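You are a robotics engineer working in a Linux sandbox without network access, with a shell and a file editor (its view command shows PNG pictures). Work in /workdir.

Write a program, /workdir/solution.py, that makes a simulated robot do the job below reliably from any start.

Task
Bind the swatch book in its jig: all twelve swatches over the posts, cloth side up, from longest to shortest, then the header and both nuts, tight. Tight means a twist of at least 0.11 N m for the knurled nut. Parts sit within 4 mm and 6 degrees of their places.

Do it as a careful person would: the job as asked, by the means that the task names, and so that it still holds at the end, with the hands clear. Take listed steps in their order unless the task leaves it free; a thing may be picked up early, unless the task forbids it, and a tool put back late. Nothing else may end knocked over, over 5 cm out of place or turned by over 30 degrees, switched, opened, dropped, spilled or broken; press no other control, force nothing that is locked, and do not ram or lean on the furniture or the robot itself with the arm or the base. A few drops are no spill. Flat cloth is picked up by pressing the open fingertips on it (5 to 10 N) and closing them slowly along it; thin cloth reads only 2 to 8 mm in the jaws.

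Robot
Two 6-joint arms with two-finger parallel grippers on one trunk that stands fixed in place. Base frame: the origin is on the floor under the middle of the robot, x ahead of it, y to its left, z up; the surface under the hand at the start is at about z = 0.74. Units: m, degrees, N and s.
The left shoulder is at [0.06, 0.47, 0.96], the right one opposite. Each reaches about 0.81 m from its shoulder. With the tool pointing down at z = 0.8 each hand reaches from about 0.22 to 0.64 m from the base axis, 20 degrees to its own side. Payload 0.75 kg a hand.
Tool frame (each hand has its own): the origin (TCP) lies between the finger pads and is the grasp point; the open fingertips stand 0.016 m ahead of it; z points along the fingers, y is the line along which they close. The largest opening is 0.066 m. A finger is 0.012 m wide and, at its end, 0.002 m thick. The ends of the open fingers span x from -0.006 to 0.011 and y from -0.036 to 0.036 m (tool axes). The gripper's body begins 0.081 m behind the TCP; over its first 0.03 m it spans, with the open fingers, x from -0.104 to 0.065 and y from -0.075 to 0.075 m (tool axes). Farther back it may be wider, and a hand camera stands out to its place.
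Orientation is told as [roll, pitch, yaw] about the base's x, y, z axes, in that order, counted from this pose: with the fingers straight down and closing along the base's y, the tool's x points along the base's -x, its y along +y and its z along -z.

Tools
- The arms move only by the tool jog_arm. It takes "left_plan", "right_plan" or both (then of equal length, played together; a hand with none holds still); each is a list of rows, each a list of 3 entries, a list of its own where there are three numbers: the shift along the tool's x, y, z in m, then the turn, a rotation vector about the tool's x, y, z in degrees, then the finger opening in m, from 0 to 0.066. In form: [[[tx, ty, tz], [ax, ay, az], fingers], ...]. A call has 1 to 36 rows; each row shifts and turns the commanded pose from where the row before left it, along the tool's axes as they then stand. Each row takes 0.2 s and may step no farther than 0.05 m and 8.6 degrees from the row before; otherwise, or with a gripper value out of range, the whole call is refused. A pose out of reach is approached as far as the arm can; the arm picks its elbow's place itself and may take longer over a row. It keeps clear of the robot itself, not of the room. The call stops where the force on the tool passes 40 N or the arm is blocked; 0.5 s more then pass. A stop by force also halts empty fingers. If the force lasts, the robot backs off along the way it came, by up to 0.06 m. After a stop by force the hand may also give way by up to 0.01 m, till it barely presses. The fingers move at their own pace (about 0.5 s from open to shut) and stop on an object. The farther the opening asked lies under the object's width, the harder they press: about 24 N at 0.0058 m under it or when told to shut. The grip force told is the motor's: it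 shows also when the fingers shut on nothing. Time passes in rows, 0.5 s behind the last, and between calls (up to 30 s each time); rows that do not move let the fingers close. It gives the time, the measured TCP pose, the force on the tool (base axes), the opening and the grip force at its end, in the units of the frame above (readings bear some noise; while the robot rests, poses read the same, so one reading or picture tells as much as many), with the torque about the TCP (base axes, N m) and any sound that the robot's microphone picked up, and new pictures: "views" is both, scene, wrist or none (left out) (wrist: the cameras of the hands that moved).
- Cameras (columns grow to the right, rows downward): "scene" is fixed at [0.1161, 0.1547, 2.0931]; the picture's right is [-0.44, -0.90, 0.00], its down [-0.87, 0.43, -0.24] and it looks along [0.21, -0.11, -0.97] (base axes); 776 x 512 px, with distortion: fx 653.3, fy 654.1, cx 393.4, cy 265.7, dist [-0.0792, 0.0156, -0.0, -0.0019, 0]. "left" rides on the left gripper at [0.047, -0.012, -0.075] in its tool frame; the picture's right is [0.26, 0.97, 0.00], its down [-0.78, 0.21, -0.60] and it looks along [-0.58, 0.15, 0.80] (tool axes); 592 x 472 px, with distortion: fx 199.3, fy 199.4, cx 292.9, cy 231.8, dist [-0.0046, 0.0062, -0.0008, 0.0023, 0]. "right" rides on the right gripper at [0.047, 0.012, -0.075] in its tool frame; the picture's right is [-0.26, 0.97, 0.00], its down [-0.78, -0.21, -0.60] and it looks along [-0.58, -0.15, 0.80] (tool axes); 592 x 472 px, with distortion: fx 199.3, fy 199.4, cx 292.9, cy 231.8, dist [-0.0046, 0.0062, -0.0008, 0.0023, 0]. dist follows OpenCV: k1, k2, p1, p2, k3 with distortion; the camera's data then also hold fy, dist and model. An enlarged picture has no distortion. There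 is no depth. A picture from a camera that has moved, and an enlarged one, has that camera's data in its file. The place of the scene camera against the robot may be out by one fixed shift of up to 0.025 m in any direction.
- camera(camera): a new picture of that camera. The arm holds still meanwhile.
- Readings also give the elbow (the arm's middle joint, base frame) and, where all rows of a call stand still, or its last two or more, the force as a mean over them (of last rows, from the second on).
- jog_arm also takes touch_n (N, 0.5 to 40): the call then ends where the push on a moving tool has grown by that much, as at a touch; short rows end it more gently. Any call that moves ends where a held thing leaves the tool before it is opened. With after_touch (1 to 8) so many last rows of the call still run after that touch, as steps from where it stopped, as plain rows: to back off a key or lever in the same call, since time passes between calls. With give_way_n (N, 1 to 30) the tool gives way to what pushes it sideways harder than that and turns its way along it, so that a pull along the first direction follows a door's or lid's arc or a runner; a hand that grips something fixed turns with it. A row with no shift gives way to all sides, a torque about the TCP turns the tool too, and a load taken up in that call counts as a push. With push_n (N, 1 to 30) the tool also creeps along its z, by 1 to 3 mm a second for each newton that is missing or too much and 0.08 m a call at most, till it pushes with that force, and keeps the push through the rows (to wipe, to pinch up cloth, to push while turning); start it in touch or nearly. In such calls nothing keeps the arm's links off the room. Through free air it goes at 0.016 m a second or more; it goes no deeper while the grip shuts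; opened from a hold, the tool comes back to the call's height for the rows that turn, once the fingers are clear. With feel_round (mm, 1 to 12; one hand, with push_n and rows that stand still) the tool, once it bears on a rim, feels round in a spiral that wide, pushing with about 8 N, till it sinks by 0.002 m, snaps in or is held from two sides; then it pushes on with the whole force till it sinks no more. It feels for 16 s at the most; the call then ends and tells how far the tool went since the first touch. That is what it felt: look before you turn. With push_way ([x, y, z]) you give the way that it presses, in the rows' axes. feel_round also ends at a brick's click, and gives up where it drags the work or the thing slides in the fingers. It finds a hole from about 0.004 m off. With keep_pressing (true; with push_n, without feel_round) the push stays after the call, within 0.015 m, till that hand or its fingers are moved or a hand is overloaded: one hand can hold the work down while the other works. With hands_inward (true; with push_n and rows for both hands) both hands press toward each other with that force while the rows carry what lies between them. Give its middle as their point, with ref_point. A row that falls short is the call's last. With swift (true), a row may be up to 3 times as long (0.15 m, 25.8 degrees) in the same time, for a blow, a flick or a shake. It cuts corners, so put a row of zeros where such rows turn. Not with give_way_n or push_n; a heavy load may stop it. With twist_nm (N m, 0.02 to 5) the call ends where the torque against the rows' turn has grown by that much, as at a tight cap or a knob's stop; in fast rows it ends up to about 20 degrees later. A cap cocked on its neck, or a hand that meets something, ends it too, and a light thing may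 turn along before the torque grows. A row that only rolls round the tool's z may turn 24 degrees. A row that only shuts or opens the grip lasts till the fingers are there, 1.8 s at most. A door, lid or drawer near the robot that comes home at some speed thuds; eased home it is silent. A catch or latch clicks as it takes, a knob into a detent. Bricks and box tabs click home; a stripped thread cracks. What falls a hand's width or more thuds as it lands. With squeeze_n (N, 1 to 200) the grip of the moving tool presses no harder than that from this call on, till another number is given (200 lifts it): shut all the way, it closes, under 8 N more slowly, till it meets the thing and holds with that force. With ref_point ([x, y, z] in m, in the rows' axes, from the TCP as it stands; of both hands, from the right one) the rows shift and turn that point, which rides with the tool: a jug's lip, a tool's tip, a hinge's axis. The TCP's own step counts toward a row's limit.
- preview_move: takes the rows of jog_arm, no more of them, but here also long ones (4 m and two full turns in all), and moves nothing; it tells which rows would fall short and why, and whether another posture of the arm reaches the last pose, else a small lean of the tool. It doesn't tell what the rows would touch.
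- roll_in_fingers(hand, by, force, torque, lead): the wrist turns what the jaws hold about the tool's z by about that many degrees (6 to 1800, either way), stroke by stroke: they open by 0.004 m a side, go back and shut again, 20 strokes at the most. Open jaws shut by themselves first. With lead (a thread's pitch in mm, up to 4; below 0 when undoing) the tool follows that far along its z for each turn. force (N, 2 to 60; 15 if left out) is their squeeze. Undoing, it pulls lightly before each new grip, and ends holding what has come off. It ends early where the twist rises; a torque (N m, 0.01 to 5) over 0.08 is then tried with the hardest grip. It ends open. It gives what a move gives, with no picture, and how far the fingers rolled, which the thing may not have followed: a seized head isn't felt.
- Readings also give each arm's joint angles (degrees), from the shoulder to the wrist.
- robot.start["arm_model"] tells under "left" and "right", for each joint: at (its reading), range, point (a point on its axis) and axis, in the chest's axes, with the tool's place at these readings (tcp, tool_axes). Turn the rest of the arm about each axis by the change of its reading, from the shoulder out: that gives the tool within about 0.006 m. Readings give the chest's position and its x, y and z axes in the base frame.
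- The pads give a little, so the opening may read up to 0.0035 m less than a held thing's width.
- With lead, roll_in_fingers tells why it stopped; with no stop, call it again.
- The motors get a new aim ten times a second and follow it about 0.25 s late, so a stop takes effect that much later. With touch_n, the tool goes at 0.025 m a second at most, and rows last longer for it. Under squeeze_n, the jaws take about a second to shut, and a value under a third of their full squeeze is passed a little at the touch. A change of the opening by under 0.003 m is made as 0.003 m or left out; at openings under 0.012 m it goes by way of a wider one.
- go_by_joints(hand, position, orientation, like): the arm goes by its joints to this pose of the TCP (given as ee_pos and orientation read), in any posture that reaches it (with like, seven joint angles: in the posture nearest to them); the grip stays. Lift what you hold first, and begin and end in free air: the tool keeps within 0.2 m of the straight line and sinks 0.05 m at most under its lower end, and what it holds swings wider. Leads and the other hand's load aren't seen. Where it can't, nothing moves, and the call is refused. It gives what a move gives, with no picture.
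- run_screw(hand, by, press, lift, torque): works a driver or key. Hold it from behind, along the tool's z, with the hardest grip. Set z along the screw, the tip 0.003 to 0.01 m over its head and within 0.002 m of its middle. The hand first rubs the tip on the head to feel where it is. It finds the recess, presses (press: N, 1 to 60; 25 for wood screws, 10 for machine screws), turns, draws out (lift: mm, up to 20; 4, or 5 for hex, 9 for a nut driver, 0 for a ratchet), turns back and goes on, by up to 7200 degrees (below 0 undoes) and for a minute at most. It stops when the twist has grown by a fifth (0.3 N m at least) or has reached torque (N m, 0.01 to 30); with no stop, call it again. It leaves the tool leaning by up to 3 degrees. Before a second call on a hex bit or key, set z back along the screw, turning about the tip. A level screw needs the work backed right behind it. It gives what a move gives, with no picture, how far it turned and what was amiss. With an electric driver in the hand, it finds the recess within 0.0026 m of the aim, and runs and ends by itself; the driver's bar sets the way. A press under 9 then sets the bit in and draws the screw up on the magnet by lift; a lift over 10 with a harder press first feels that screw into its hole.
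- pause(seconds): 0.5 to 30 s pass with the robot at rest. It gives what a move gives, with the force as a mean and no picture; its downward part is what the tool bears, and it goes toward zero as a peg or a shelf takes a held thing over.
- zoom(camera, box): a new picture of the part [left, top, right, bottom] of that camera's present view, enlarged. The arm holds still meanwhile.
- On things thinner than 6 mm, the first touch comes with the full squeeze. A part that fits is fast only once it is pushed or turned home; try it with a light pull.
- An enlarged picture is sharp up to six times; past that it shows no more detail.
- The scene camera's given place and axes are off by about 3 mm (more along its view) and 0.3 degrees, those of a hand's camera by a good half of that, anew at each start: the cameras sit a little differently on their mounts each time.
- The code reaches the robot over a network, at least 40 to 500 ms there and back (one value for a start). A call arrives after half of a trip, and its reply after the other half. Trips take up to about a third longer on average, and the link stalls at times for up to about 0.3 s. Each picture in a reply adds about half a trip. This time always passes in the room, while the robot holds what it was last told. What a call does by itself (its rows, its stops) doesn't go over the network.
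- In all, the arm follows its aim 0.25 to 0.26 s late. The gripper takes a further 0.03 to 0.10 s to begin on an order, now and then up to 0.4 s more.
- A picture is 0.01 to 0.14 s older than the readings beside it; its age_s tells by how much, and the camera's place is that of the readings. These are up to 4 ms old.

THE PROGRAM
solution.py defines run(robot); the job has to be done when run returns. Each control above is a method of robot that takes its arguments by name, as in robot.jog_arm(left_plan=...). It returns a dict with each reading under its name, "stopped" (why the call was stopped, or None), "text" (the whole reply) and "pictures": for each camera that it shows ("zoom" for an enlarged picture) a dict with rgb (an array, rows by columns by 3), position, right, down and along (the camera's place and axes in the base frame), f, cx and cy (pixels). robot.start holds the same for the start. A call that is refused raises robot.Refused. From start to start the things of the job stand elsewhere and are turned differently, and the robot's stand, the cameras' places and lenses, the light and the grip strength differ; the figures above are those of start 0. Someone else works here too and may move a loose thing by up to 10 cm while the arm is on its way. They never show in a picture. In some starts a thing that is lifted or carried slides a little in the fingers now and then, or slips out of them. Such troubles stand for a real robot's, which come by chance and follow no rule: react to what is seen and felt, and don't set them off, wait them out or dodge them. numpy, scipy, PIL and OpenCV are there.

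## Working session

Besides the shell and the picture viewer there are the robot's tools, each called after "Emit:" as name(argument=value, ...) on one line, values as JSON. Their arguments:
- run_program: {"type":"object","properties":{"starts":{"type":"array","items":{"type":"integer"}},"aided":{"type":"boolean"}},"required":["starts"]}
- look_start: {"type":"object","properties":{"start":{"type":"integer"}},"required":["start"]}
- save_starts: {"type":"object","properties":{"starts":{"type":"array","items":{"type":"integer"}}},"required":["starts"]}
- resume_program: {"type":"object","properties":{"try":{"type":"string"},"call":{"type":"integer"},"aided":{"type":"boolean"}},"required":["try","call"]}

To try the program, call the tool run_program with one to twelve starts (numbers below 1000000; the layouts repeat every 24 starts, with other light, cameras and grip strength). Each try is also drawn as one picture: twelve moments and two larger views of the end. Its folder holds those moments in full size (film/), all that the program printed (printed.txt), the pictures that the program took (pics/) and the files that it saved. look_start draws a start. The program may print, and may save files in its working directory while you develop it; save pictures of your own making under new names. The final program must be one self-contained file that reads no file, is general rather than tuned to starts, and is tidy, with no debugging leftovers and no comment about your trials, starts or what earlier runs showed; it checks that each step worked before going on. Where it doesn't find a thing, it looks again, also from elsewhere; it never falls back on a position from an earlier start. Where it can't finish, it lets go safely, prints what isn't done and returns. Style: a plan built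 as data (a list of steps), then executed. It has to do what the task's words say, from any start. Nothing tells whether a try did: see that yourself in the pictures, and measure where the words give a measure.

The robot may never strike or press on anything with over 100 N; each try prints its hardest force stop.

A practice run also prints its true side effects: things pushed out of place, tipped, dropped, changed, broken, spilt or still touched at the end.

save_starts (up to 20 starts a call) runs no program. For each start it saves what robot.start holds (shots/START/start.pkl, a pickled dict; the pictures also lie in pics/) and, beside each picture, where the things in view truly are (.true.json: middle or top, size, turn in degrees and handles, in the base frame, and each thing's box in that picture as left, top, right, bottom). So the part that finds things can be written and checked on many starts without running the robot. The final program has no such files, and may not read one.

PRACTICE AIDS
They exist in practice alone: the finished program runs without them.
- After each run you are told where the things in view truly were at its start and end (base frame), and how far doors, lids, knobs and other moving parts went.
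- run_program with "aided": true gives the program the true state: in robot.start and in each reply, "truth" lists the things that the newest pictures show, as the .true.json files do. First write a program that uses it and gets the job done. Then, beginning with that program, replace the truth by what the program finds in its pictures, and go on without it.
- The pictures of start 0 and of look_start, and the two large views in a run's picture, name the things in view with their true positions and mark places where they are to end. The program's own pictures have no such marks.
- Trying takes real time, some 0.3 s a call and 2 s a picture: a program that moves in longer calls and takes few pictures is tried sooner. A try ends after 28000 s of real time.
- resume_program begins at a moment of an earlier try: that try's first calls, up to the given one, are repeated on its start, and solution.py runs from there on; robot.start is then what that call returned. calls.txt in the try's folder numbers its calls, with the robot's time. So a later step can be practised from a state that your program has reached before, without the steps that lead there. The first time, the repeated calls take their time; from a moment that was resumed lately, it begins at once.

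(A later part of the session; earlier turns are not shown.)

```bash
cd /workdir && tail -n 32 src/c_arm.py && cat src/e_survey.py src/f_calibrate.py
```

```text
        if stir:
            sway = np.linalg.pinv(J[:2] * (1, 0, 0, 0, 1, 0))
            path += [q + sway @ (np.cos(k * 0.8), np.sin(k * 0.8)) * stir * np.sin(np.pi * k / 24) for k in range(1, 25)]
        self.follow(path, free)

    def miss(self, T, point=(0, 0, 0)):
        return apply(self.pose, point) - apply(T, point)

    def settle(self, T, point=(0, 0, 0), across=0.001, height=0.002, tries=5):
        """Creeps till the point is at its place; tells whether it got there."""
        for attempt in range(tries + 1):
            miss = self.miss(T, point)
            askew = abs(turn_of(self.pose @ inv(T))[2]) * HOLE_Y
            note("   settle", attempt, mm(miss), mm(askew))
            if np.hypot(*miss[:2]) + askew < across and abs(miss[2]) < height:
                return True
            if attempt < tries:
                self.creep(T, point)
        return False


def enlarged(robot, camera, whole, points):
    """An enlarged picture of the part of a camera's view that holds the points."""
    uv = whole.project(points)
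    size = np.array([whole.width, whole.height], float)
    low, high = np.clip(uv.min(0), 0, size), np.clip(uv.max(0), 0, size)
    half = size / 2 * np.clip(((high - low) / size).max(), 1 / 6, 0.98)
    middle = np.clip((low + high) / 2, half, size - half)
    box = [int(v) for v in np.r_[middle - half, middle + half]]
    return View(robot.zoom(camera=camera, box=box)["pictures"]["zoom"])


# ---------------------------------------------------------------- the table, seen from above

XS, YS = np.arange(0.12, 0.9, CELL), np.arange(-0.48, 0.64, CELL)
CARD_SLOPE = 2.0
LYING_FLAT, LYING_ANYHOW, SEEN_CLOSE = doubt_of(1e-4, 0.003), doubt_of(1e-4, 0.1), doubt_of(0.01, 0.15)


def overhead_view(robot):
    """One sharp picture of the work area, as the scene camera would take it looking straight down."""
    whole, plane = View(robot.camera(camera="scene")["pictures"]["scene"]), shift(z=RIBS)
    base, seen, _ = whole.patch(plane, XS, YS)
    total = np.float32(seen[..., None]) * 1e-3
    img = base * total
    for x in (0.32, 0.62):
        for y in (-0.27, 0.07, 0.41):
            corners = [(x + i * 0.19, y + j * 0.21, TABLE) for i in (-1, 1) for j in (-1, 1)]
            tile, shown, _ = enlarged(robot, "scene", whole, np.array(corners)).patch(plane, XS, YS)
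            both = np.float32(shown & seen)[..., None]
            exposure = (cv2.blur(base * both, (61, 61)) + 0.1) / (cv2.blur(tile * both, (61, 61)) + 0.1)
            share = cv2.distanceTransform(np.uint8(shown), cv2.DIST_L1, 3)[..., None]
            img, total = img + tile * exposure * share, total + share
    x, y, z = whole.T[:3, 3]
    return View(dict(rgb=img / (total + 1e-9), f=(z - RIBS) / CELL, cx=(y - YS[0]) / CELL, cy=(x - XS[0]) / CELL,
                     position=(x, y, z), right=(0, 1, 0), down=(1, 0, 0), along=-UP))


def like_table(ratio, slack=1.0):
    red, green, blue = np.moveaxis(np.log(ratio + 0.01), -1, 0)
    return (abs(red - green) < 0.09 * slack) & (abs(blue - green) < 0.13 * slack) & (green > -0.6) & (green < 0.35)


def table_colour(view):
    colours, seen, _ = view.patch(shift(z=TABLE), span(0.52, 0.25)[::4], span(0.07, 0.42)[::4])
    colours = colours[seen]
    colour = np.median(colours, axis=0)
    for slack in (2, 1):
        colour = np.median(colours[like_table(colours / colour, slack)], axis=0)
    return colour


def tint_of(colour, table):
    return np.zeros(3) if colour is None else np.log(colour / table + 0.2)


def find_card(view, table):
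    """The outline of the leaning instruction card and the two ends of its foot; None if there is none."""
    values, _, points = view.patch(shift(z=TABLE), XS, YS)
    pale = cv2.morphologyEx(np.uint8((values / table)[..., 2] > 1.55), cv2.MORPH_CLOSE, np.ones((4, 4)))
    labels, _ = ndimage.label(pale)
    areas = np.bincount(labels.ravel())[1:] * CELL ** 2
    if areas.max(initial=0) < 0.012:
        return None
    hull = cv2.convexHull(np.float32(points[labels == 1 + np.argmax(areas)][:, :2]))
    hull = cv2.approxPolyDP(hull, 0.004, True)[:, 0].astype(float)
    ends = max(zip(hull, np.roll(hull, 1, axis=0)), key=lambda e: abs(e[0][1] - e[1][1]) - 2 * (e[0][0] + e[1][0]))
    return np.c_[hull, np.full(len(hull), TABLE)], sorted(ends, key=lambda p: p[1])


def find_posts(view, table):
    """The pose of the posts' tips, from the back of the book in its jig."""
    values, seen, points = view.patch(shift(z=BACK_TOP), XS, YS)
    match, T = best_rectangle(navy(values / table) * seen, points, BACK_LENGTH, BACK_WIDTH, np.arange(-15, 16, 3) * DEG)
    if match < 0.6:
        return None
    like = likeness(view.colour(T, span(0, 0.05), span(0, 0.02)))
    fit = fit_pose(view, lambda pose: [(box_outline(UP, BACK_LENGTH / 2, -BACK_LENGTH / 2, BACK_WIDTH / 2, 0), like, 0.0003)],
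                   T, [0.01, 0.01, 1e-4, 1e-4, 1e-4, 0.05], 0.003)
    return fit.T @ shift(POSTS_AHEAD, 0, POST_TOP - BACK_TOP)


def jig_bodies(grow=0.0):
    """Base plate, rim and posts, in the frame of the posts' tips."""
    boxes = [np.array([(i * (x + grow) - POSTS_AHEAD, j * (y + grow), z - POST_TOP) for i in (-1, 1) for j in (-1, 1) for z in (TABLE, top)])
             for x, y, top in ((0.112, 0.054, 0.748), (0.107, 0.049, RIBS))]
    return boxes + [post_corners(y, grow) for y in (-HOLE_Y, HOLE_Y)]


def post_corners(y, grow=0.0):
    return np.vstack([arc((0, y, z), POST_RADIUS + grow, 8)[:, :3] for z in (grow, BACK_TOP - POST_TOP)])


def seen_at_height(T, eye, z):
    """A pose, moved along the line of sight to this height."""
    ray = T[:3, 3] - eye
    return shift(*ray * (z - T[2, 3]) / ray[2]) @ T


def lies_at(part, T, place):
    return np.linalg.norm(apply(T, part.middle()) - apply(place, part.middle())) < 0.006


class Table:
    """What lies where, and how high things stand."""

    def __init__(self, robot):
        self.robot = robot
        self.swatches = [Part("swatch", "swatch %d" % (i + 1), length, SWATCH_THICK) for i, length in enumerate(SWATCH_LENGTHS)]
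        self.header = Part("header", "the header", HEADER_LENGTH, HEADER_THICK)
        self.nuts = [Part("nut", "the %s nut" % name, 2 * NUT_RADIUS, NUT_HEIGHT, post) for name, post in (("left", HOLE_Y), ("right", -HOLE_Y))]
        self.parts = self.swatches + [self.header] + self.nuts
        self.posts = self.card = self.overhead = self.top = self.fixed = None
        self.bare = np.zeros((len(XS), len(YS)), bool)
        self.slots = []           # the middles of the places where swatches lay on ribs
        self.lift = None          # what has to be added to the told height of the scene camera

    def swatch_of(self, length, tint=None):
        """The swatch that a length and a colour fit best; the colours are learnt as the swatches are first seen."""
        def mismatch(part):
            by_colour = 1 if tint is None or part.tint is None else np.linalg.norm(tint - part.tint) / 0.12
            return by_colour + np.log1p(((part.length - length) / 0.004) ** 2)
        return min(self.swatches, key=mismatch)

    def from_above(self):
        """The view from above, with the colour of the table; the arms have to be out of the way."""
        view = overhead_view(self.robot)
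        if self.lift is None:
            lengths = [length for _, length in find_swatches(view, RIBS + SWATCH_THICK, XS, YS, LYING_FLAT)]
            if len(lengths) < 4:
                raise Trouble("the swatches are not to be seen")
            true = sum(self.swatch_of(length).length for length in lengths)
            self.lift = (true / sum(lengths) - 1) * (view.T[2, 3] - RIBS)
        view.T[2, 3] += self.lift
        return view, table_colour(view)

    def survey(self):
        """Finds the loose parts anew."""
        view, colour = self.overhead = self.from_above()
        self.card = find_card(view, colour)
        if self.card:
            view.cover(self.card[0])
        if self.posts is None:
            self.posts = find_posts(view, colour)
        if self.posts is None:
            raise Trouble("the jig is not to be seen")
        before = {part: part.T for part in self.parts if not part.placed}
        for part in before:
            part.T = None
        for doubt in (LYING_FLAT, LYING_ANYHOW):
            self.spot(view, colour, XS, YS, doubt)
        eye, moved = view.T[:3, 3], []
        for part in before:
            if part.T is not None and self.fixed is not None:
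                places = [T for other, T in before.items() if T is not None and other.length == part.length]
                same = [T for T in places if lies_at(part, seen_at_height(part.T, eye, T[2, 3]), T)]
                if same:
                    part.T = seen_at_height(part.T, eye, same[0][2, 3])
                else:
                    moved.append(part)
        for part in moved:
            support = np.percentile(self.heights(part)[cells(apply(part.T, part.footprint()))], 70)
            part.T = seen_at_height(part.T, eye, support + part.thick)
            note("  moved", part.name, show(part.T))
        self.map_heights()

    def spot(self, view, colour, xs, ys, doubt):
        """Enters those parts in a picture whose places are not known; small ones may lie on larger ones, too."""
        missing = any(part.T is None for part in self.swatches)
        for T, length in find_swatches(view, RIBS + SWATCH_THICK, xs, ys, doubt) if missing else []:
            tint = tint_of(cloth_colour(view, T), colour)
            part = self.swatch_of(length, tint)
            if part.T is None:
                part.T, part.tint = T, tint if part.tint is None else part.tint
        hidden = view.covered
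        for on_others in (False, True):
            view.covered = hidden.copy()
            for part in self.parts:
                if part.T is not None and not (on_others and part.kind == "swatch"):
                    view.cover(part.corners(0.002), part.T)
            for body in jig_bodies(0.002)[2 * on_others:]:
                view.cover(body, self.posts)
            if self.header.T is None:
                self.header.T = find_header(view, self.header, colour, TABLE + HEADER_THICK, xs, ys, doubt)
            lost = [nut for nut in self.nuts if nut.T is None]
            if lost:
                found = find_nuts(view, colour, TABLE + NUT_HEIGHT, xs, ys, doubt, len(lost))
                for nut, T in zip(lost, sorted(found, key=lambda T: -T[1, 3])):
                    nut.T = T
        view.covered = hidden

    def out_of_order(self):
        """The swatches whose cloth does not show at its place in the stack."""
        view, colour = self.from_above()
        wrong = []
        for part in self.swatches:
            strip = view.colour(self.seat(part), span(HEAD - part.length + 0.005, 0.002), span(0, 0.02))
            if self.swatch_of(part.length + 0.005, tint_of(strip, colour)) is not part:
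                wrong.append(part)
        return wrong

    def map_heights(self):
        """Works out how high the fixed things stand; what has once been seen as bare table stays so."""
        view, colour = self.overhead
        view.covered[:] = 0
        pictured = view.patch(shift(z=TABLE), XS, YS)[1]
        for part in self.parts:
            if part.T is not None and part.T[2, 3] - part.thick < TABLE + 0.005:
                view.cover(part.corners(0.003), part.T)
        for body in jig_bodies(0.003):
            view.cover(body, self.posts)
        values, seen, _ = view.patch(shift(z=TABLE), XS, YS)
        bare = like_table(cv2.GaussianBlur(values, (0, 0), 0.8) / colour) | (pictured & ~seen)
        labels, _ = ndimage.label(cv2.medianBlur(np.uint8(bare), 5) | self.bare)
        bare = self.bare = labels == 1 + np.argmax(np.bincount(labels.ravel())[1:])
        self.top = cv2.fillConvexPoly(np.zeros(bare.shape, np.uint8), cv2.convexHull(cv2.findNonZero(np.uint8(bare))), 1)
        self.top = cv2.erode(self.top, np.ones((7, 7)))
        self.fixed = np.float32(np.where(bare | (self.top == 0), TABLE, RIBS))
        for body in jig_bodies()[:2]:
            raise_to(self.fixed, apply(self.posts, body))
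        if self.card:
            right, left = self.card[1]
            along = unit(left - right)
            x, y = np.meshgrid(XS - right[0], YS - right[1], indexing="ij")
            sideways, behind = x * along[0] + y * along[1], x * along[1] - y * along[0]
            beside = (sideways < -0.01) | (sideways > np.linalg.norm(left - right) + 0.01)
            self.fixed = np.maximum(self.fixed, np.float32(np.where(beside | (behind < 0), TABLE, RIBS + CARD_SLOPE * behind)))

    def resting(self, part):
        """The part's pose, raised if it was measured lower than the ground under it allows."""
        ground = np.percentile(self.fixed[cells(apply(part.T, part.footprint()))], 40)
        return raised(part.T, ground + part.thick) if tilt(part.T) < 2.5 * DEG else part.T

    def seat(self, part):
        """The pose in which a part is to end."""
        before = self.parts[:self.parts.index(part)]
        z = BACK_TOP + sum(other.thick for other in before if other.kind != "nut") + part.thick
        return self.posts @ shift(0, part.post, z - POST_TOP)

    def over_posts(self, part):
        return np.linalg.norm(gap(self.seat(part), part.T)[:2]) < 0.025

    def caught(self, part):
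        """Whether a flat part hangs on the posts."""
        off = gap(self.seat(part), part.T)
        return part.kind != "nut" and np.hypot(*off[:2]) < 0.005 and abs(off[5]) < 6 * DEG and part.T[2, 3] - part.thick < POST_TOP - 0.002

    def heights(self, part, in_its_turn=False, without=None):
        """The heights of all but this part: now, or when the parts before it will be in their seats."""
        heights = self.fixed.copy()
        for index, other in enumerate(self.parts):
            T = self.seat(other) if in_its_turn and index < self.parts.index(part) else other.T
            if T is not None and other not in (part, without):
                raise_to(heights, apply(T, other.corners()))
        return heights


def cells(points):
    return (np.clip(((points[..., 0] - XS[0]) / CELL).round().astype(int), 0, len(XS) - 1),
            np.clip(((points[..., 1] - YS[0]) / CELL).round().astype(int), 0, len(YS) - 1))


def raise_to(heights, corners):
    """Enters a convex body in a height map."""
    inside = cv2.fillConvexPoly(np.zeros(heights.shape, np.uint8), cv2.convexHull(np.int32(cells(corners)[::-1]).T.copy()), 1) > 0
    heights[inside] = np.maximum(heights[inside], corners[:, 2].max())




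# ---------------------------------------------------------------- where a hand truly is

TRAVEL = 0.875                # height of the fingertips on the way from place to place


def park_pose(arm):
    return shift(0.02, arm.side * 0.22, 0.92) @ pointing(0, -arm.side * 90 * DEG)


def within_reach(arm, T):
    """The pose, leaned forward as far as the shoulder's lower stop demands."""
    for lean in np.arange(0, 8, 0.5) * DEG:
        leaned = T @ frame(turn((0, -lean, 0)))
        if arm.slopes(leaned)[0] > arm.lowest_slope + 0.2 * DEG:
            return leaned
    raise Trouble("a pose is out of reach")


def travel(arm, T):
    """Up, across and down."""
    if not arm.in_step:
        arm.move(arm.pulled_in(raised(arm.pose, TRAVEL)), step=0.015)
        arm.swing_to(arm.q)
    arm.move(arm.pulled_in(raised(arm.pose, TRAVEL)), arm.pulled_in(raised(T, TRAVEL)), T)


def fit_fingers(arm, view):
    """The place of the camera on the hand, from the fingers in its picture, and how sure that is."""
    covered, view.covered = view.covered, np.zeros_like(view.covered)
    edges = finger_edges(arm.width)
    fit = fit_pose(view, lambda pose: [(edges, darkness, 0.0)], view.T @ inv(arm.mount), MOUNT_DOUBT, 0.003,
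                   view.T @ inv(arm.told_mount))
    view.covered = covered
    return gap(view.T @ inv(arm.told_mount), fit.T), fit.support[0]


def match_heads(view, swatches, slack):
    """Pairs the heads in a picture with known swatches, allowing for one common shift."""
    x, y = view.T[:2, 3] + 0.1 * view.T[:2, 2]
    heads = find_heads(view, RIBS + SWATCH_THICK, span(x, 0.25), span(y, 0.25))
    if not heads:
        return []
    offsets = np.array([[T[:2, 3] - part.T[:2, 3] for part in swatches] for T in heads])
    shifts = [d for d in offsets.reshape(-1, 2) if np.linalg.norm(d) < slack] + [np.zeros(2)]
    common = max(shifts, key=lambda d: np.exp(-((offsets - d) ** 2).sum(2) / 0.02 ** 2).sum() - np.linalg.norm(d) / 0.1)
    pairs = []
    for i, j in np.argwhere(np.linalg.norm(offsets - common, axis=2) < 0.025):
        T = heads[i] @ level(0, 0, 0, 0 if heads[i][:3, 0] @ swatches[j].T[:3, 0] > 0 else np.pi)
        fit = fit_part(view, swatches[j], T, [0.02, 0.02, 0.02, slack, slack, 0.1], 0.002)
        if convincing(fit):
            pairs.append((swatches[j], fit.T))
    return pairs


def calibrate(arm, table):
    """Learns the arm's errors from pictures of the swatches, taken with the hand in several postures."""
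    swatches = [part for part in table.swatches if part.T is not None and not part.placed]
    own = sorted(swatches, key=lambda part: -arm.side * part.T[1, 3])[:6]
    board, posts = np.mean([part.T[:2, 3] for part in own], axis=0), table.posts[:2, 3]
    holes = np.array([(0, -HOLE_Y, 0), (0, HOLE_Y, 0)])
    sightings, mounts = [], []

    def misses(scaled):
        rows = [scaled]
        for q, told, known, rays in sightings:
            local = apply(inv(arm.hand(q, scaled * CALIBRATION_DOUBT) @ told @ arm.mount), known)
            rows.append((local - rays * np.linalg.norm(local, axis=1)[:, None]).ravel() / 0.001)
        return np.concatenate(rows)

    for place, z, lean, yaw in [(board - (0.03, 0), 0.92, 0, 0), (board, 0.88, 0, -50), (board + (0.06, 0), 0.88, 30, 0),
                                (board - (0.1, 0), 0.88, -10, 25), (board - (0.08, 0.1 * arm.side), 0.88, 25, -80),
                                (posts - (0.16, 0), 0.88, 0, 60), (posts - (0.05, 0), 0.88, 30, 0),
                                (posts, 0.88, 20, -50), (posts - (0.06, 0), 0.88, 10, 10)]:
        arm.move(arm.pulled_in(shift(*place, z) @ pointing(lean * DEG, arm.side * yaw * DEG), 0.01))
        view = arm.look()
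        mounts.append(fit_fingers(arm, view))
        best = sorted(mounts, key=lambda m: -m[1])[:max(len(mounts) * 2 // 3, 1)]
        arm.mount = inv(nudge(inv(arm.told_mount), np.median([m[0] for m in best], axis=0)))
        pairs = match_heads(view, swatches, 0.025 if len(sightings) > 1 else 0.06)
        if len(pairs) >= 2:
            sightings.append((arm.q, inv(arm.hand(arm.q)) @ view.hand, np.vstack([apply(part.T, holes) for part, _ in pairs]),
                              unit(np.vstack([apply(inv(view.T) @ T, holes) for _, T in pairs]))))
            result = least_squares(misses, arm.errors / CALIBRATION_DOUBT, loss="soft_l1", f_scale=2)
            arm.errors = result.x * CALIBRATION_DOUBT
        note("cal", arm.name, len(pairs), "fingers %.2f" % mounts[-1][1], mm(mounts[-1][0][:3]),
             "before", mm(np.mean([gap(p.T, T)[:3] for p, T in pairs], axis=0)) if pairs else None, "rms %.2f" % np.std(result.fun[23:]) if sightings else "")
    note("errors", np.round(arm.errors[:6] / DEG, 2), mm(arm.errors[6:9]), np.round(arm.errors[9:12] / DEG, 2), mm(arm.errors[12:15]), np.round(arm.errors[15:] / DEG, 2))
    if len(sightings) < 4 or np.median(abs(result.fun[len(CALIBRATION_DOUBT):])) > 1.5:
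        raise Trouble("the %s hand could not be located" % arm.name)


def look_around(arm, table, part):
    """Looks for a part with a hand's camera, from one place after another."""
    for x, y in [(0.25, 0.35), (0.45, 0.35), (0.62, 0.3), (0.52, 0.12), (0.4, -0.02), (0.22, 0.08)]:
        if part.T is None:
            travel(arm, arm.pulled_in(shift(x, arm.side * y, 0.88) @ pointing(0), 0.01))
            view = arm.look()
            x, y = view.T[:2, 3] + 0.1 * view.T[:2, 2]
            table.spot(view, table_colour(view), span(x, 0.18), span(y, 0.18), SEEN_CLOSE)
            table.map_heights()
```

```bash
cd /workdir && cat src/g_route.py
```

```text
# ---------------------------------------------------------------- which hand takes a part, and how

RELAY_COST = 2.5
CLEARANCES = [(0.008, 0.0), (0.005, 1.0), (0.003, 3.0), (0.0015, 6.0), (0.0, 10.0)]      # around the hand, and what each costs
NUT_OPENING = 0.029
NUT_GAPS = [(0.0062, 0.0062), (0.0062, 0.024), (0.0062, 0.043), (0.004, 0.004), (0.004, 0.02), (0.004, 0.045)]
FINGER_LENGTH, FLARE_LENGTH, TIP_THICK = 0.09, 0.06, 0.0025
FLARE_WIDE, FLARE_IN, FLARE_OUT = 0.36, 0.11, 0.42                          # how a finger grows from its tip
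HAND_BODY = [((-0.022, -0.075, -0.117), (0.017, 0.075, -0.090)),            # rail
             ((-0.037, -0.040, -0.117), (0.028, 0.040, -0.100)),
             ((-0.110, -0.022, -0.153), (-0.037, 0.022, -0.105)),           # unused camera
             ((-0.032, -0.032, -0.210), (0.032, 0.032, -0.125))]            # wrist


@dataclass
class Leg:
    """One carry: the arm, its hand's pose in the part's frame, and where the part is set down if not on the posts."""
    part: Part
    arm: Arm
    hold: np.ndarray          # while the part is carried
    cost: float
    grasp: np.ndarray = None  # as the fingers close: a nut may be taken from any side, and off their middle
    opening: float = OPEN
    stop: np.ndarray = None


def body_boxes(arm):
    y = arm.told_mount[1, 3]
    return np.array(HAND_BODY + [((0.03, y - 0.014, -0.115), (0.062, y + 0.014, -0.086))])


def box_points(low, high):
    grid = np.stack(np.meshgrid(*[np.linspace(a, b, int((b - a) / 0.014) + 2) for a, b in zip(low, high)]), -1).reshape(-1, 3)
    return grid[(grid[:, 0] == low[0]) | (grid[:, 0] == high[0]) | (grid[:, 2] == high[2])]


def finger_points(opening):
    depth = np.r_[0:0.02:0.003, 0.02:FINGER_LENGTH:0.01]
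    flare = np.minimum(depth, FLARE_LENGTH)
    section = [(-1, 0, FLARE_IN), (1, 0, FLARE_IN)] + [(x, TIP_THICK, FLARE_OUT) for x in (-0.7, 0, 0.7)]
    return np.vstack([np.c_[x * (TIP_HALF + FLARE_WIDE * flare), side * (opening / 2 + y + slope * flare), -depth]
                      for side in (-1, 1) for x, y, slope in section])


def distance_from_hand(arm, points, jaws):
    """For points in the hand's frame; negative inside it. The fingers count at all openings between those in jaws."""
    outside = [np.maximum(low - points, points - high) for low, high in body_boxes(arm)]
    if jaws:
        x, y, z = np.moveaxis(points, -1, 0)
        flare = np.clip(-z, 0, FLARE_LENGTH)
        sideways = np.maximum(min(jaws) / 2 + FLARE_IN * flare - abs(y), abs(y) - max(jaws) / 2 - TIP_THICK - FLARE_OUT * flare)
        outside.append(np.stack([abs(x) - TIP_HALF - FLARE_WIDE * flare, sideways, np.maximum(z, -FINGER_LENGTH - z)], -1))
    return np.min([np.linalg.norm(np.maximum(d, 0), axis=-1) + np.minimum(d.max(-1), 0) for d in outside], axis=0)


def widened(heights, radius):
    return cv2.dilate(heights, cv2.getStructuringElement(cv2.MORPH_ELLIPSE, (2 * round(radius / CELL) + 1,) * 2))


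class Room:
    """The heights around a part, and how closely a hand has to pass them."""

    def __init__(self, arms, table, part, in_its_turn=False, without=None):
        self.heights = table.heights(part, in_its_turn, without)
        self.rest = None if part.T is None else table.resting(part)
        self.wider = [widened(self.heights, clearance) for clearance, _ in CLEARANCES]
        self.posts = apply(table.posts, [(0, y, -down) for y in (-HOLE_Y, HOLE_Y) for down in np.arange(POST_RADIUS, 0.07, 0.004)])
        self.bodies = {arm: np.vstack([box_points(*box) for box in body_boxes(arm)]) for arm in arms}

    def crowding(self, arm, poses, jaws=()):
        """What the nearness of things costs at each pose, with the fingers at the openings in jaws or left out."""
        poses = poses.reshape(-1, 4, 4)
        spare = distance_from_hand(arm, (self.posts - poses[:, None, :3, 3]) @ poses[:, :3, :3], jaws).min(1, initial=1) - POST_RADIUS
        costs = np.where(spare > -0.002, 6 * np.maximum(1 - spare / 0.008, 0) ** 2, np.inf)
        T, body = poses[costs < np.inf], self.bodies[arm]
        points = np.vstack([body] + [finger_points(opening) for opening in jaws]) @ T[:, :3, :3].transpose(0, 2, 1) + T[:, None, :3, 3]
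        at, cost = cells(points), np.full(len(T), np.inf)
        for (clearance, price), heights in zip(CLEARANCES[::-1], self.wider[::-1]):
            least = np.where(np.arange(points.shape[1]) < len(body), 0.001 + 0.6 * clearance, -0.002)
            cost[np.all(points[..., 2] > heights[at] + least, axis=1)] = price
        costs[costs < np.inf] += cost
        return costs


def strain(arm, T, rise=0.012):
    """What it costs to work with the hand at one or many poses and that much higher; infinite beyond its reach."""
    span, (slope, bend) = arm.outstretch(T), arm.slopes(T)
    stretch = np.maximum(np.linalg.norm(span, axis=-1), np.linalg.norm(span + rise * UP, axis=-1))
    spare = slope - arm.lowest_slope
    cost = sum(np.maximum(excess, 0) ** 2 for excess in ((stretch - 0.55) / 0.04, (4 * DEG - spare) / (2 * DEG), 2 - bend / (12 * DEG)))
    return np.where((stretch > STRETCH - 0.002) | (spare < 0.7 * DEG) | (bend < 12 * DEG), np.inf, cost)


def about_upright(angles):
    return np.array([level(0, 0, 0, angle) for angle in angles])


def crosswise(hold):
    return abs(hold[1, 1]) < 0.5


def width_in(part, hold):
    return part.length if part.kind == "nut" or crosswise(hold) else WIDTH


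def jaws_for(part, hold):
    """How wide the fingers are as they come down beside a part, and as they hold it."""
    return NUT_OPENING if part.kind == "nut" else min(width_in(part, hold) + 0.014, OPEN), width_in(part, hold)


def holds_of(part):
    """Ways to hold a part, with their costs: flat ones by their sides, the fingertips level with their underside."""
    if part.kind == "nut":
        return [(shift(z=higher - 0.008 + 0.003 * lean) @ pointing(lean) @ shift(z=0.0015), (lean / (25 * DEG) - 1) ** 2 + 800 * higher)
                for higher in (0, 0.002) for lean in np.arange(6, 58, 3) * DEG]
    balance = part.middle()[0]
    places = [(x, 0) for x in balance + np.array([0, 0.02, -0.02, -0.013]) if HEAD - part.length + 0.007 < x < -0.008]
    places += [(balance, yaw) for yaw in (-90 * DEG, 90 * DEG) if part.kind == "header"]
    return [(shift(x, 0, TIP_HALF * abs(np.sin(lean)) - part.thick) @ pointing(lean, yaw), (lean / (32 * DEG)) ** 2 + 20 * abs(x - balance) + abs(yaw))
            for x, yaw in places for lean in np.arange(-30, 51, 5) * DEG]


def grasps_for(arm, part, hold):
    """Sets of grasps that become this hold as the fingers shut: their poses, the opening, and what each costs."""
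    if part.kind == "nut":
        swings = np.arange(-90, 91, 3) * DEG
        around = about_upright(swings + arm.azimuth(part.T) - heading(part.T)) @ hold
        for near, far in NUT_GAPS:
            for aside in {(far - near) / 2, (near - far) / 2}:
                yield around @ shift(y=aside), part.length + near + far, (swings / (60 * DEG)) ** 2 + 70 * abs(aside) + 700 * (0.0062 - near)
    else:
        swings = np.array([0, -6, 6, -12, 12] if part.kind == "header" else [0]) * DEG
        yield shift(*hold[:3, 3]) @ about_upright(swings) @ shift(*-hold[:3, 3]) @ hold, jaws_for(part, hold)[0], abs(swings) / (4 * DEG)


def first_legs(arms, room, part):
    """For each hand and hold, the best way to take the part from where it lies."""
    legs, blocked = [], widened(room.heights, NUT_RADIUS - 0.002) > room.rest[2, 3] - part.thick + 0.003
    for arm in arms:
        for hold, cost in holds_of(part):
            best = Leg(part, arm, hold, np.inf)
            for grasps, opening, extra in grasps_for(arm, part, hold):
                poses = room.rest @ grasps
                costs = cost + extra + strain(arm, poses)
                if part.kind == "nut" and opening > NUT_OPENING + 0.002:
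                    costs[blocked[cells(poses[:, :3, 3])]] = np.inf
                hopeful = costs < best.cost
                if hopeful.any():
                    costs[hopeful] += room.crowding(arm, poses[hopeful], (opening, width_in(part, hold)))
                k = np.argmin(costs)
                if costs[k] < best.cost and arm.posture(poses[k]) is not None:
                    best = Leg(part, arm, hold, costs[k], grasps[k], opening)
            legs.append(best)
    return legs


def stroke_of(arm, seat, hold):
    """How far to either side of the line from its shoulder a hand can swing round a nut on its post."""
    swings = np.arange(0, 61, 2) * DEG
    poses = shift(*seat[:3, 3] + 0.008 * UP) @ about_upright(arm.azimuth(seat) + swings) @ hold
    possible = (strain(arm, poses, 0.02) < np.inf) & (arm.slopes(poses)[1] > 28 * DEG)
    return swings[np.cumprod(possible) > 0].max(initial=0)


def final_legs(arms, table, room, part):
    """For each hand and hold, what it costs to bring the part down over the posts."""
    seat, legs = table.seat(part), []
    for arm in arms:
        for hold, cost in holds_of(part):
            lean = tilt(hold @ pointing(0, heading(hold)).T)
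            if part.kind == "nut":
                stroke = stroke_of(arm, seat, hold)
                cost += 4 * (1 - stroke / (60 * DEG)) if stroke > 25 * DEG and lean < 40 * DEG else np.inf
            else:
                low = shift(z=0.004) @ seat @ hold
                cost += strain(arm, low, POST_TOP + part.thick + 0.008 - seat[2, 3]) + 2 * room.crowding(arm, low)[0]
                cost = cost if cost < np.inf and lean < 42 * DEG and not crosswise(hold) and arm.posture(low) is not None else np.inf
            legs.append(Leg(part, arm, hold, cost))
    return legs


def cheapest(legs):
    return min(legs, key=lambda leg: leg.cost)


def free_stops(table, room, part, margin):
    """Places where a part can be set down: on bare table, or on the ribs that another swatch has left."""
    outline = part.footprint()
    core = outline * 4 if part.kind == "nut" else part.middle() + 0.55 * (outline - part.middle())
    crowded = widened(room.heights, margin)
    middles = np.mgrid[0.2:0.72:0.008, -0.42:0.56:0.02, 0:1:1j].reshape(3, -1).T
    for yaw in np.arange(-180, 180, 30 if part.kind == "nut" else 15) * DEG:
        T = level(0, 0, TABLE + part.thick, yaw) @ shift(*-part.middle())
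        free = middles[np.all(crowded[cells(middles[:, None] + apply(T, outline))] < TABLE + 0.001, axis=1)]
        for middle in free[np.all(table.top[cells(free[:, None] + apply(T, core))], axis=1)]:
            yield shift(*middle) @ T
    for middle in table.slots if part.kind == "swatch" else []:
        for yaw in np.array([0, -15, 15, 180, 165, 195]) * DEG:
            T = middle @ level(0, 0, 0, yaw) @ shift(*-part.middle())
            if np.all(crowded[cells(apply(T, outline))] < RIBS + 0.0015):
                yield T


def best_relay(part, stops, firsts, seconds, rooms, limit=np.inf):
    """The first leg to the stop that suits one of the firsts and one of the seconds best, if that costs under limit."""
    stops = np.array(stops).reshape(-1, 4, 4)
    firsts, seconds = (sorted((leg for leg in legs if leg.cost < np.inf), key=lambda leg: leg.cost)[:45] for legs in (firsts, seconds))
    if not (firsts and seconds and len(stops)):
        return None
    facing = {arm: stops @ about_upright(arm.azimuth(stops) - heading(stops)) if part.kind == "nut" else stops
              for arm in {leg.arm for leg in seconds}}
    walk = 2 * np.linalg.norm(stops[:, :2, 3] - part.T[:2, 3], axis=1)
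    put = np.array([leg.cost + walk + strain(leg.arm, stops @ leg.hold) for leg in firsts])
    take = np.array([leg.cost + strain(leg.arm, facing[leg.arm] @ leg.hold) for leg in seconds])

    def first_that_fits(legs, costs, room, place, limit):
        best = None
        for i in np.argsort(costs)[:8]:
            if costs[i] < limit:
                T = place(legs[i].arm) @ legs[i].hold
                cost = costs[i] + room.crowding(legs[i].arm, T, jaws_for(part, legs[i].hold))[0]
                if cost < limit and legs[i].arm.posture(T) is not None:
                    best, limit = legs[i], cost
        return best, limit
    relay, bounds = None, put.min(0) + take.min(0)
    for k in np.argsort(bounds)[:400]:
        if bounds[k] >= limit - 0.1:
            break
        first, cost = first_that_fits(firsts, put[:, k], rooms[0], lambda arm: stops[k], limit - take[:, k].min())
        second, more = first_that_fits(seconds, take[:, k], rooms[1], lambda arm: facing[arm][k], limit - cost) if first else (None, 0)
        if second:
            relay, limit = replace(first, cost=cost + more, stop=stops[k]), cost + more
            relay.then = second  # debug
    return relay


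def route(arms, table, part, without=None):
    """The first leg of the best way to the posts, straight there or by a stop; None if there is no way."""
    room = Room(arms, table, part, without=without)
    firsts, finals = first_legs(arms, room, part), final_legs(arms, table, room, part)
    direct = cheapest(replace(first, cost=first.cost + final.cost) for first, final in zip(firsts, finals))
    if RELAY_COST + cheapest(firsts).cost + cheapest(finals).cost < direct.cost:
        stops = list(free_stops(table, room, part, 0.02 if part.kind == "nut" else 0.006))
        direct = best_relay(part, stops, firsts, finals, (room, room), direct.cost - RELAY_COST) or direct
    return direct if direct.cost < np.inf else None


def way_aside(arms, table, part, away_from=None):
    """A leg that takes a part to an open place beside the line of the jig; None if there is none."""
    rooms = Room(arms, table, part), Room(arms, table, part, in_its_turn=True)
    stops = [T for T in free_stops(table, rooms[0], part, 0.02) if abs(T[1, 3] - table.posts[1, 3]) > 0.17 and T[0, 3] > 0.35
             and (away_from is None or np.linalg.norm(T[:2, 3] - away_from.T[:2, 3]) > 0.15)]
    firsts = first_legs(arms, rooms[0], part)
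    return (best_relay(part, stops, firsts, final_legs(arms, table, rooms[1], part), rooms)
            or best_relay(part, stops, firsts, [Leg(part, arm, hold, cost) for arm in arms for hold, cost in holds_of(part)], rooms))


def gets_shut_in(arms, table, part):
    """Whether the growing stack would make a part much harder to take than it is now."""
    if np.linalg.norm(part.T[:2, 3] - table.posts[:2, 3]) > 0.2:
        return False
    now, later = (cheapest(first_legs(arms, Room(arms, table, part, turn), part)).cost for turn in (False, True))
    return later > now + 1.5


def next_leg(arms, table, part):
    """The next carry that gets a part nearer to the posts; it may be one that clears another part out of its way."""
    leg = route(arms, table, part)
    others = [other for other in table.parts if other is not part and other.T is not None and not other.placed]
    others.sort(key=lambda other: np.linalg.norm(other.T[:2, 3] - part.T[:2, 3]) - 0.2 * (other.kind != "swatch"))
    for other in others[:6]:
        if leg is None and route(arms, table, part, without=other):
            leg = way_aside(arms, table, other, away_from=part)
    leg = leg or way_aside(arms, table, part, away_from=part)
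    if leg is None:
        raise Trouble("no hand can bring %s to the posts" % part.name)
    return leg
```

```bash
cd /workdir && cat src/h_carry.py src/i_nuts.py
```

```text
# ---------------------------------------------------------------- taking a part and setting it down

HOVER = 0.028                 # above a grasp, from where the part is looked at
SQUEEZE = 0.008               # how far under a part's width the fingers are told to go


def head_corners(part, grow):
    return np.maximum(part.corners(grow), (-0.05, -1, -1))


def pitched(angle):
    """A turn of a flat part's frame that lowers its tail."""
    return frame(turn((0, -angle, 0)))


def refit(arm, part):
    """Measures a lying part with the hand's camera; it has to be about where it was."""
    view = arm.look(head_corners(part, 0.012), part.T)
    yaw_doubt = 1e-4 if part.kind == "nut" else 4 * DEG
    for rise, lean in [(0, 1), (0, 5), (0.007, 5), (-0.007, 5), (0.015, 5), (-0.015, 5)]:
        start = seen_at_height(part.T, view.T[:3, 3], part.T[2, 3] + rise)
        fit = locate(view, part, start, [0.006, 0.006, 0.003, lean * DEG, lean * DEG, yaw_doubt], 0.012)
        note("  refit", part.name, dshow(gap(part.T, fit.T)), fit.seen.round(2), fit.support.round(2))
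        if plausible(fit) and (part.kind != "swatch" or fit.support[2] > 0.4 or fit.seen[2] < 0.3):
            part.T = fit.T if tilt(fit.T) > 2.5 * DEG and part.kind != "nut" else levelled(fit.T)
            return
    raise Trouble("%s is not where it was" % part.name)


def holds_on(arm):
    return arm.held is not None and abs(arm.width - width_in(arm.held, arm.load)) < 0.004


def inspect(arm, view=None):
    """Measures anew how the held part sits in the fingers."""
    part = arm.held
    if not holds_on(arm):
        raise Trouble("%s is not in the fingers" % part.name)
    view = view or arm.look(head_corners(part, 0.012), arm.pose @ arm.load)
    closing = abs(arm.load[1, :3])
    doubt = np.r_[0.004 - 0.002 * closing, (3 + 3 * closing[:2]) * DEG, 1e-4 if part.kind == "nut" else 2 * DEG]
    for pitch in np.array([0, 8, -8, 16, -16, 26, -26]) * DEG:
        fit = locate(view, part, view.hand @ pitched(pitch) @ arm.load, doubt, 0.01)
        note("  inspect", dshow(gap(view.hand @ arm.load, fit.T)), fit.seen.round(2), fit.support.round(2), "at", show(fit.T))
        if plausible(fit):
            arm.load = inv(view.hand) @ fit.T
            return fit.T
    raise Trouble("%s is not to be seen in the fingers" % part.name)


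def grasp(leg):
    """Comes down beside a part, looking at it on the way, and shuts the fingers on it."""
    arm, part = leg.arm, leg.part
    nut, on_others = part.kind == "nut", part.T[2, 3] - part.thick > RIBS + 0.003
    arm.opening = leg.opening
    travel(arm, arm.pulled_in(shift(z=HOVER + 0.015 * nut) @ part.T @ leg.grasp))
    for rise in (0.014, 0) if nut else (0.009, 0 if on_others else -0.0025):
        refit(arm, part)
        goal = within_reach(arm, shift(z=rise) @ part.T @ leg.grasp)
        arm.move(goal, step=0.008, free=rise > 0)
        note("  down", dshow(gap(goal, arm.pose)), mm(arm.miss(goal)))
    arm.grip(width_in(part, leg.hold) - SQUEEZE)
    note("  grip", mm(arm.width), arm.reply[arm.name + "_finger_force"], mm(arm.miss(goal)))
    arm.held, arm.taken_at = part, arm.pose
    arm.load = inv(nudge(leg.hold, gap(part.T @ leg.grasp, arm.pose) * (1, 0, 1, 0, 1, 0)))


def take(table, leg):
    arm, part = leg.arm, leg.part
    grasp(leg)
    if part.kind == "swatch" and abs(part.T[2, 3] - part.thick - RIBS) < 0.003 and tilt(part.T) < 2.5 * DEG:
        table.slots.append(levelled(part.T) @ shift(*part.middle()))
    arm.move(arm.pulled_in(shift(z=0.03) @ arm.pose), step=0.01)
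    inspect(arm)


def let_go(arm, rise=HOVER):
    """Opens the fingers and draws them up from what they held."""
    opening = min(arm.width + 0.014, OPEN)
    arm.held = None
    arm.grip(opening)
    arm.move(arm.pulled_in(shift(z=rise) @ arm.pose), step=0.01)


def lay_down(arm, hand):
    """Lowers the hand to a pose at which its load bears on what is under it, and lets go."""
    above = within_reach(arm, arm.pulled_in(shift(z=0.006) @ hand))
    arm.move(above, step=0.008, free=False)
    arm.settle(above, across=0.003, height=0.003, tries=2)
    arm.move(within_reach(arm, arm.pulled_in(shift(z=-0.001) @ hand)), step=0.008, free=False)
    let_go(arm)


def set_down(arm, stop):
    """Lays the held part at this pose."""
    part = arm.held
    travel(arm, arm.pulled_in(shift(z=0.02) @ stop @ inv(arm.load)))
    inspect(arm)
    part.T = stop
    lay_down(arm, stop @ inv(arm.load))
    refit(arm, part)


def empty_hand(arm):
    """Puts back what the hand still holds, and draws the open fingers up."""
    if holds_on(arm):
        with suppress(Trouble):
            set_down(arm, arm.held.T)
    if holds_on(arm):
        with suppress(Trouble):
            travel(arm, arm.pulled_in(shift(z=0.025) @ arm.taken_at))
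            lay_down(arm, arm.taken_at)
    let_go(arm)


# ---------------------------------------------------------------- over the posts

def both_posts(grow):
    return np.vstack([post_corners(y, grow) for y in (-HOLE_Y, HOLE_Y)])


def sight_posts(arm, table, posts):
    """Brings the held part up behind the posts and measures both in one picture."""
    part = arm.held
    rise = max(table.seat(part)[2, 3] + 0.009 - POST_TOP, -0.010)

    def behind(back, aside):
        eye = apply(inv(arm.load), arm.mount[:3, 3])
        return posts @ shift(-HEAD - back - max((rise + 0.018) * (HEAD - eye[0]) / eye[2], 0.015), aside, rise) @ inv(arm.load)
    travel(arm, arm.pulled_in(behind(0.012, 0)))
    for back, aside, reach in [(0, 0, 0.004), (0.006, 0, 0.004), (0.012, 0.008, 0.007), (0.012, -0.008, 0.007)]:
        arm.move(arm.pulled_in(behind(back, aside)), step=0.008)
        tips, head = np.maximum(both_posts(2 * reach), (-1, -1, -0.025)), head_corners(part, 0.003)
        view = arm.look(np.vstack([apply(posts, tips), apply(arm.pose @ arm.load, head)]))
        view.cover(part.corners(0.0005), inspect(arm, view))
        found = fit_posts(view, posts, reach)
        note("  posts", None if found is None else mm(found[:3, 3] - table.posts[:3, 3]))
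        if found is not None:
            return found
    raise Trouble("the posts are not to be seen")


def holding(arm, T):
    """The hand's pose for a pose of the held part; at the end of its reach, the part's tail may hang a little."""
    for pitch in np.arange(7) * DEG:
        hand = T @ pitched(pitch) @ inv(arm.load)
        if np.linalg.norm(arm.outstretch(hand)) < STRETCH + 0.004:
            return hand
    raise Trouble("%s sits too far askew in the fingers" % arm.held.name)


def lower(arm, posts, depth):
    """Takes the held part's underside this far below the tips, stirring where it catches; tells if it got there."""
    part, holes = arm.held, arm.load[:3, 3]
    goal = holding(arm, shift(z=part.thick - depth) @ posts)
    for stir in (0, 0.0013, 0.002, 0.0028):
        arm.creep(goal, holes, free=False, stir=stir)
        note("   lowered", mm(arm.miss(goal, holes)))
        seen = inspect(arm)
        reached = posts[2, 3] - apply(seen, [(0, y, -part.thick) for y in (-HOLE_Y, HOLE_Y)])[:, 2].max()
        note("  DEPTH", part.name, arm.name, mm(stir), mm(depth), mm(reached), mm(seen[:2, 3] - posts[:2, 3]))
        if reached > depth - 0.004:
            return True
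    return False


def bring_down(arm, table, posts):
    """Lowers the held part by stages: over the tips, past the end of the thread, and to just above the stack."""
    part, past_thread = arm.held, THREAD_LENGTH + 0.007
    last = max(POST_TOP - table.seat(part)[2, 3] + part.thick - 0.005, past_thread)
    stages = np.r_[0.008, np.linspace(past_thread, last, int(np.ceil((last - past_thread) / 0.014)) + 1)]
    now = posts[2, 3] - (arm.pose @ arm.load)[2, 3] + part.thick
    return all(lower(arm, posts, depth) for depth in stages if depth > now or depth == stages[-1])


def look_at_stack(arm, table, part, posts):
    """Looks for a flat part on the posts: at home on the stack, or caught above it. Tells whether it is there."""
    seat = shift(z=table.seat(part)[2, 3] - POST_TOP) @ posts
    highest = min(posts[2, 3] + part.thick, arm.pose[2, 3] - 0.01) - seat[2, 3]
    view = arm.look(np.vstack([head_corners(part, 0.012) + rise * UP for rise in (0, highest)]), seat)
    starts = [seat] + [shift(z=rise) @ seat @ pitched(pitch * DEG) for rise in np.arange(0.006, highest + 0.007, 0.007) for pitch in (3, 12)]
    for start in starts:
        fit = locate(view, part, start, [0.003, 0.003, 0.003, 2 * DEG, (1 if start is seat else 5) * DEG, 2 * DEG], 0.005)
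        off = gap(seat, fit.T)
        note("  stack", part.name, dshow(off), fit.seen.round(2), fit.support.round(2))
        if convincing(fit, 0.4) and fit.support[1] > 0.7 and np.hypot(*off[:2]) < 0.005 and off[2] > -0.0035:
            part.T, part.placed = fit.T, bool(off[2] < 0.003 and tilt(fit.T) < 3 * DEG)
            return True
    return False


def leave_on_stack(arm, table, posts):
    part = arm.held
    let_go(arm, 0.02)
    if not look_at_stack(arm, table, part, posts):
        raise Trouble("%s is not to be seen on the stack" % part.name)


def thread(arm, table):
    """Brings the held flat part down over the posts and leaves it on the stack."""
    part, posts = arm.held, table.posts
    for _ in range(4):
        posts = sight_posts(arm, table, posts)
        above = holding(arm, shift(z=part.thick + 0.008) @ posts)
        arm.move(arm.pulled_in(raised(arm.pose, above[2, 3])), above, step=0.008)
        arm.settle(shift(z=-0.004) @ above, arm.load[:3, 3], across=0.0013, height=0.003, tries=2)
        if bring_down(arm, table, posts):
            return leave_on_stack(arm, table, posts)
        arm.move(holding(arm, shift(z=part.thick + 0.010) @ posts), step=0.006, free=False)
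    raise Trouble("%s did not go over the posts" % part.name)


def ease_home(table, leg):
    """Takes hold again of a flat part that has caught on the posts, and brings it down."""
    grasp(replace(leg, grasp=leg.hold))
    posts = level(*leg.part.T[:2, 3], POST_TOP, heading(table.posts))
    bring_down(leg.arm, table, posts)
    leave_on_stack(leg.arm, table, posts)


# ---------------------------------------------------------------- the nuts

FOOT = np.array([0, 0, -NUT_HEIGHT])
LEAD_IN = 0.003               # how far a centred nut drops over its post before the thread takes
RUN_DOWN = 0.006              # and how far it runs on the thread
SEATED = 0.0014               # the widest gap that a picture shows under a seated nut
NIP = 28 * DEG                # in longer strokes a nut that no longer turns would roll out of the fingers
TIGHT = 0.11


def sight_header(arm, table, nut, T):
    """One picture of the header and of a nut at about this pose; gives the view and the header's pose in it."""
    header = table.header
    view = arm.look(np.vstack([apply(header.T, header.corners(0.002)[::2]), apply(T, nut.corners(0.005))]))
    bare = view.covered.copy()
    view.cover(nut.corners(0.001), T)
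    for other in table.nuts:
        if other.placed and other is not nut:
            view.cover(other.corners(0.002), other.T)
    fit = locate(view, header, header.T, [0.004, 0.004, 0.003, 0.5 * DEG, 0.5 * DEG, 3 * DEG], 0.008)
    note("  header", dshow(gap(header.T, fit.T)), fit.seen.round(2), fit.support.round(2))
    view.covered = bare
    if fit.support[1] < 0.4 or fit.seen[1] < 0.3:
        raise Trouble("the header is not to be seen")
    return view, fit.T


def gap_under(arm, table, nut):
    """Looks for a nut on its post and gives the gap between it and the header; None if it is not there."""
    expected = nut.T if nut.placed else shift(z=RUN_DOWN) @ table.seat(nut)
    view, header = sight_header(arm, table, nut, expected)
    fit = locate(view, nut, expected, [0.003, 0.003, 0.002, 1 * DEG, 1 * DEG, 1e-4], 0.006)
    x, y, z = apply(inv(header) @ fit.T, FOOT) - (0, nut.post, 0)
    note("  NUT", mm((x, y, z)), "to go", mm(nut.to_go), fit.seen.round(2), fit.support.round(2), TRUE_NUT(arm))
    if fit.support[0] < 0.55 or np.hypot(x, y) > 0.004:
        return None
    nut.T = level(*fit.T[:3, 3])
    if z > SEATED:
        nut.to_go = np.clip(nut.to_go, z - 0.0013, z + 0.0003)
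    return z


def swing_round(arm, place, hold, end, pace=7.5 * DEG, **options):
    """Swings the hand about the upright through a place, as far as this azimuth."""
    start = heading(arm.pose @ inv(hold))
    count = int(abs(end - start) / pace) + 1
    arm.move(*[level(*place, azimuth) @ hold for azimuth in np.linspace(start, end, count + 1)[1:]], **options)


def turn_nut(arm, nut, hold, half, twist, pace=7.5 * DEG):
    """Turns the gripped nut clockwise and opens the fingers; tells whether its twist ended the stroke."""
    start, end, stiff = heading(arm.pose @ inv(hold)), arm.azimuth(nut.T) - half, False
    try:
        swing_round(arm, nut.T[:3, 3] - PITCH * half / np.pi * UP, hold, end, pace, free=False, twist_nm=twist)
    except Stopped as stop:
        stiff = "torque" in str(stop)
        if not stiff:
            raise
    advance = PITCH * (start - heading(arm.pose @ inv(hold))) / (2 * np.pi)
    note("  TURN", "%.0f of %.0f" % (advance / PITCH * 360, (start - end) / DEG), twist, "STIFF" if stiff else "free",
         "roll %.3f" % (np.array(arm.reply[arm.name + "_ft_torque"]) @ arm.tcp[:3, 2]), mm(arm.pose[:3, 3] - apply(nut.T @ hold, (0, 0, 0))), mm(arm.width))
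    nut.T, nut.to_go = shift(z=-advance) @ nut.T, nut.to_go - advance
    nut.torques += (-arm.tcp[:3, 2] @ arm.reply[arm.name + "_ft_torque"],)
    arm.grip(NUT_OPENING)
    return stiff


def start_nut(arm, table):
    """Sets the held nut on its post and turns it into the thread."""
    nut, seat = arm.held, table.seat(arm.held)
    half = np.clip(stroke_of(arm, seat, inv(arm.load)), 15 * DEG, 45 * DEG)
    tip = apply(table.header.T, (0, nut.post, TIP_ABOVE_HEADER))

    def over(rise):
        return level(*tip - FOOT + rise * UP, arm.azimuth(seat) + half) @ inv(arm.load)
    for _ in range(4):
        eye = apply(inv(arm.load), arm.mount[:3, 3])
        clear = 0.003 + 0.012 * (eye[2] + NUT_HEIGHT) / -eye[0]
        travel(arm, arm.pulled_in(over(clear + 0.004)))
        arm.move(over(clear), step=0.004)
        view, header = sight_header(arm, table, nut, arm.pose @ arm.load)
        view.cover(nut.corners(), inspect(arm, view))
        tip, foot = fit_tip(view, header, nut.post)[:3, 3], apply(arm.load, FOOT)
        arm.settle(over(0.002), foot, across=0.001, height=0.003, tries=3)
        for stir in (0, 0.0013, 0.002, 0.003):
            arm.creep(over(-LEAD_IN - 0.003), foot, free=False, stir=stir)
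            sunk = tip - apply(inspect(arm), FOOT)
            note("  SUNK", mm(stir), mm(sunk), "hand", mm(tip - apply(arm.pose, foot)))
            if sunk[2] > 0.7 * LEAD_IN:
                break
        if sunk[2] > 0.7 * LEAD_IN and np.hypot(*sunk[:2]) < 0.004:
            nut.T, nut.placed, nut.to_go, arm.held = level(*tip - FOOT - LEAD_IN * UP), True, RUN_DOWN, None
            turn_nut(arm, nut, inv(arm.load), half, TIGHT)
            return
    raise Trouble("%s did not go onto its post" % nut.name)


def surround(arm, table, nut, hold, half):
    """Brings the open fingers round a nut on its post, at the start of a stroke; gives the gap under the nut."""
    def goal():
        return level(*nut.T[:3, 3], arm.azimuth(nut.T) + half) @ hold

    def look():
        measured = gap_under(arm, table, nut)
        if measured is None:
            nut.placed, nut.T = False, None
            raise Trouble("%s is not on its post" % nut.name)
        return measured
    if arm.in_step and np.linalg.norm(arm.miss(goal())) < 0.01:
        swing_round(arm, nut.T[:3, 3], hold, arm.azimuth(nut.T) + half)
    else:
        arm.opening = NUT_OPENING
        travel(arm, arm.pulled_in(shift(z=0.02) @ goal()))
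        look()
        arm.move(goal(), step=0.008)
    measured = look()
    arm.settle(goal(), across=0.0015, tries=3)
    return measured


def run_down(arm, table, nut, hold):
    """Turns a nut till it bears on the header: in long strokes at first, in short ones near the end."""
    longest, twist, stiff = stroke_of(arm, table.seat(nut), hold), 0.06, False
    for _ in range(60):
        half = np.clip(np.pi * (nut.to_go - 0.0003) / PITCH, 20 * DEG, longest)
        if surround(arm, table, nut, hold, half) < SEATED and (stiff or nut.to_go < -0.0006):
            return
        twist = min(twist + 0.015 * stiff, TIGHT)
        arm.grip(0)
        stiff = turn_nut(arm, nut, hold, half, twist)
    raise Trouble("%s does not run down" % nut.name)


def tighten(arm, table, nut, hold, nips):
    """Nips a seated nut up at least that often, and on till the wrist has felt the twist that is asked for."""
    felt = False
    for count in range(nips + 8):
        if surround(arm, table, nut, hold, NIP / 2) > SEATED + 0.0005:
            run_down(arm, table, nut, hold)
        if felt and count >= nips:
            return
        arm.grip(0)
        stiff = turn_nut(arm, nut, hold, NIP / 2, 2 * TIGHT if count < nips else 1.1 * TIGHT, 3.5 * DEG)
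        felt = felt or stiff or nut.torques[-1] - np.median(nut.torques) > 1.1 * TIGHT
        note("  FELT", felt, "%.3f" % (nut.torques[-1] - np.median(nut.torques)))
    raise Trouble("%s does not feel tight" % nut.name)
```

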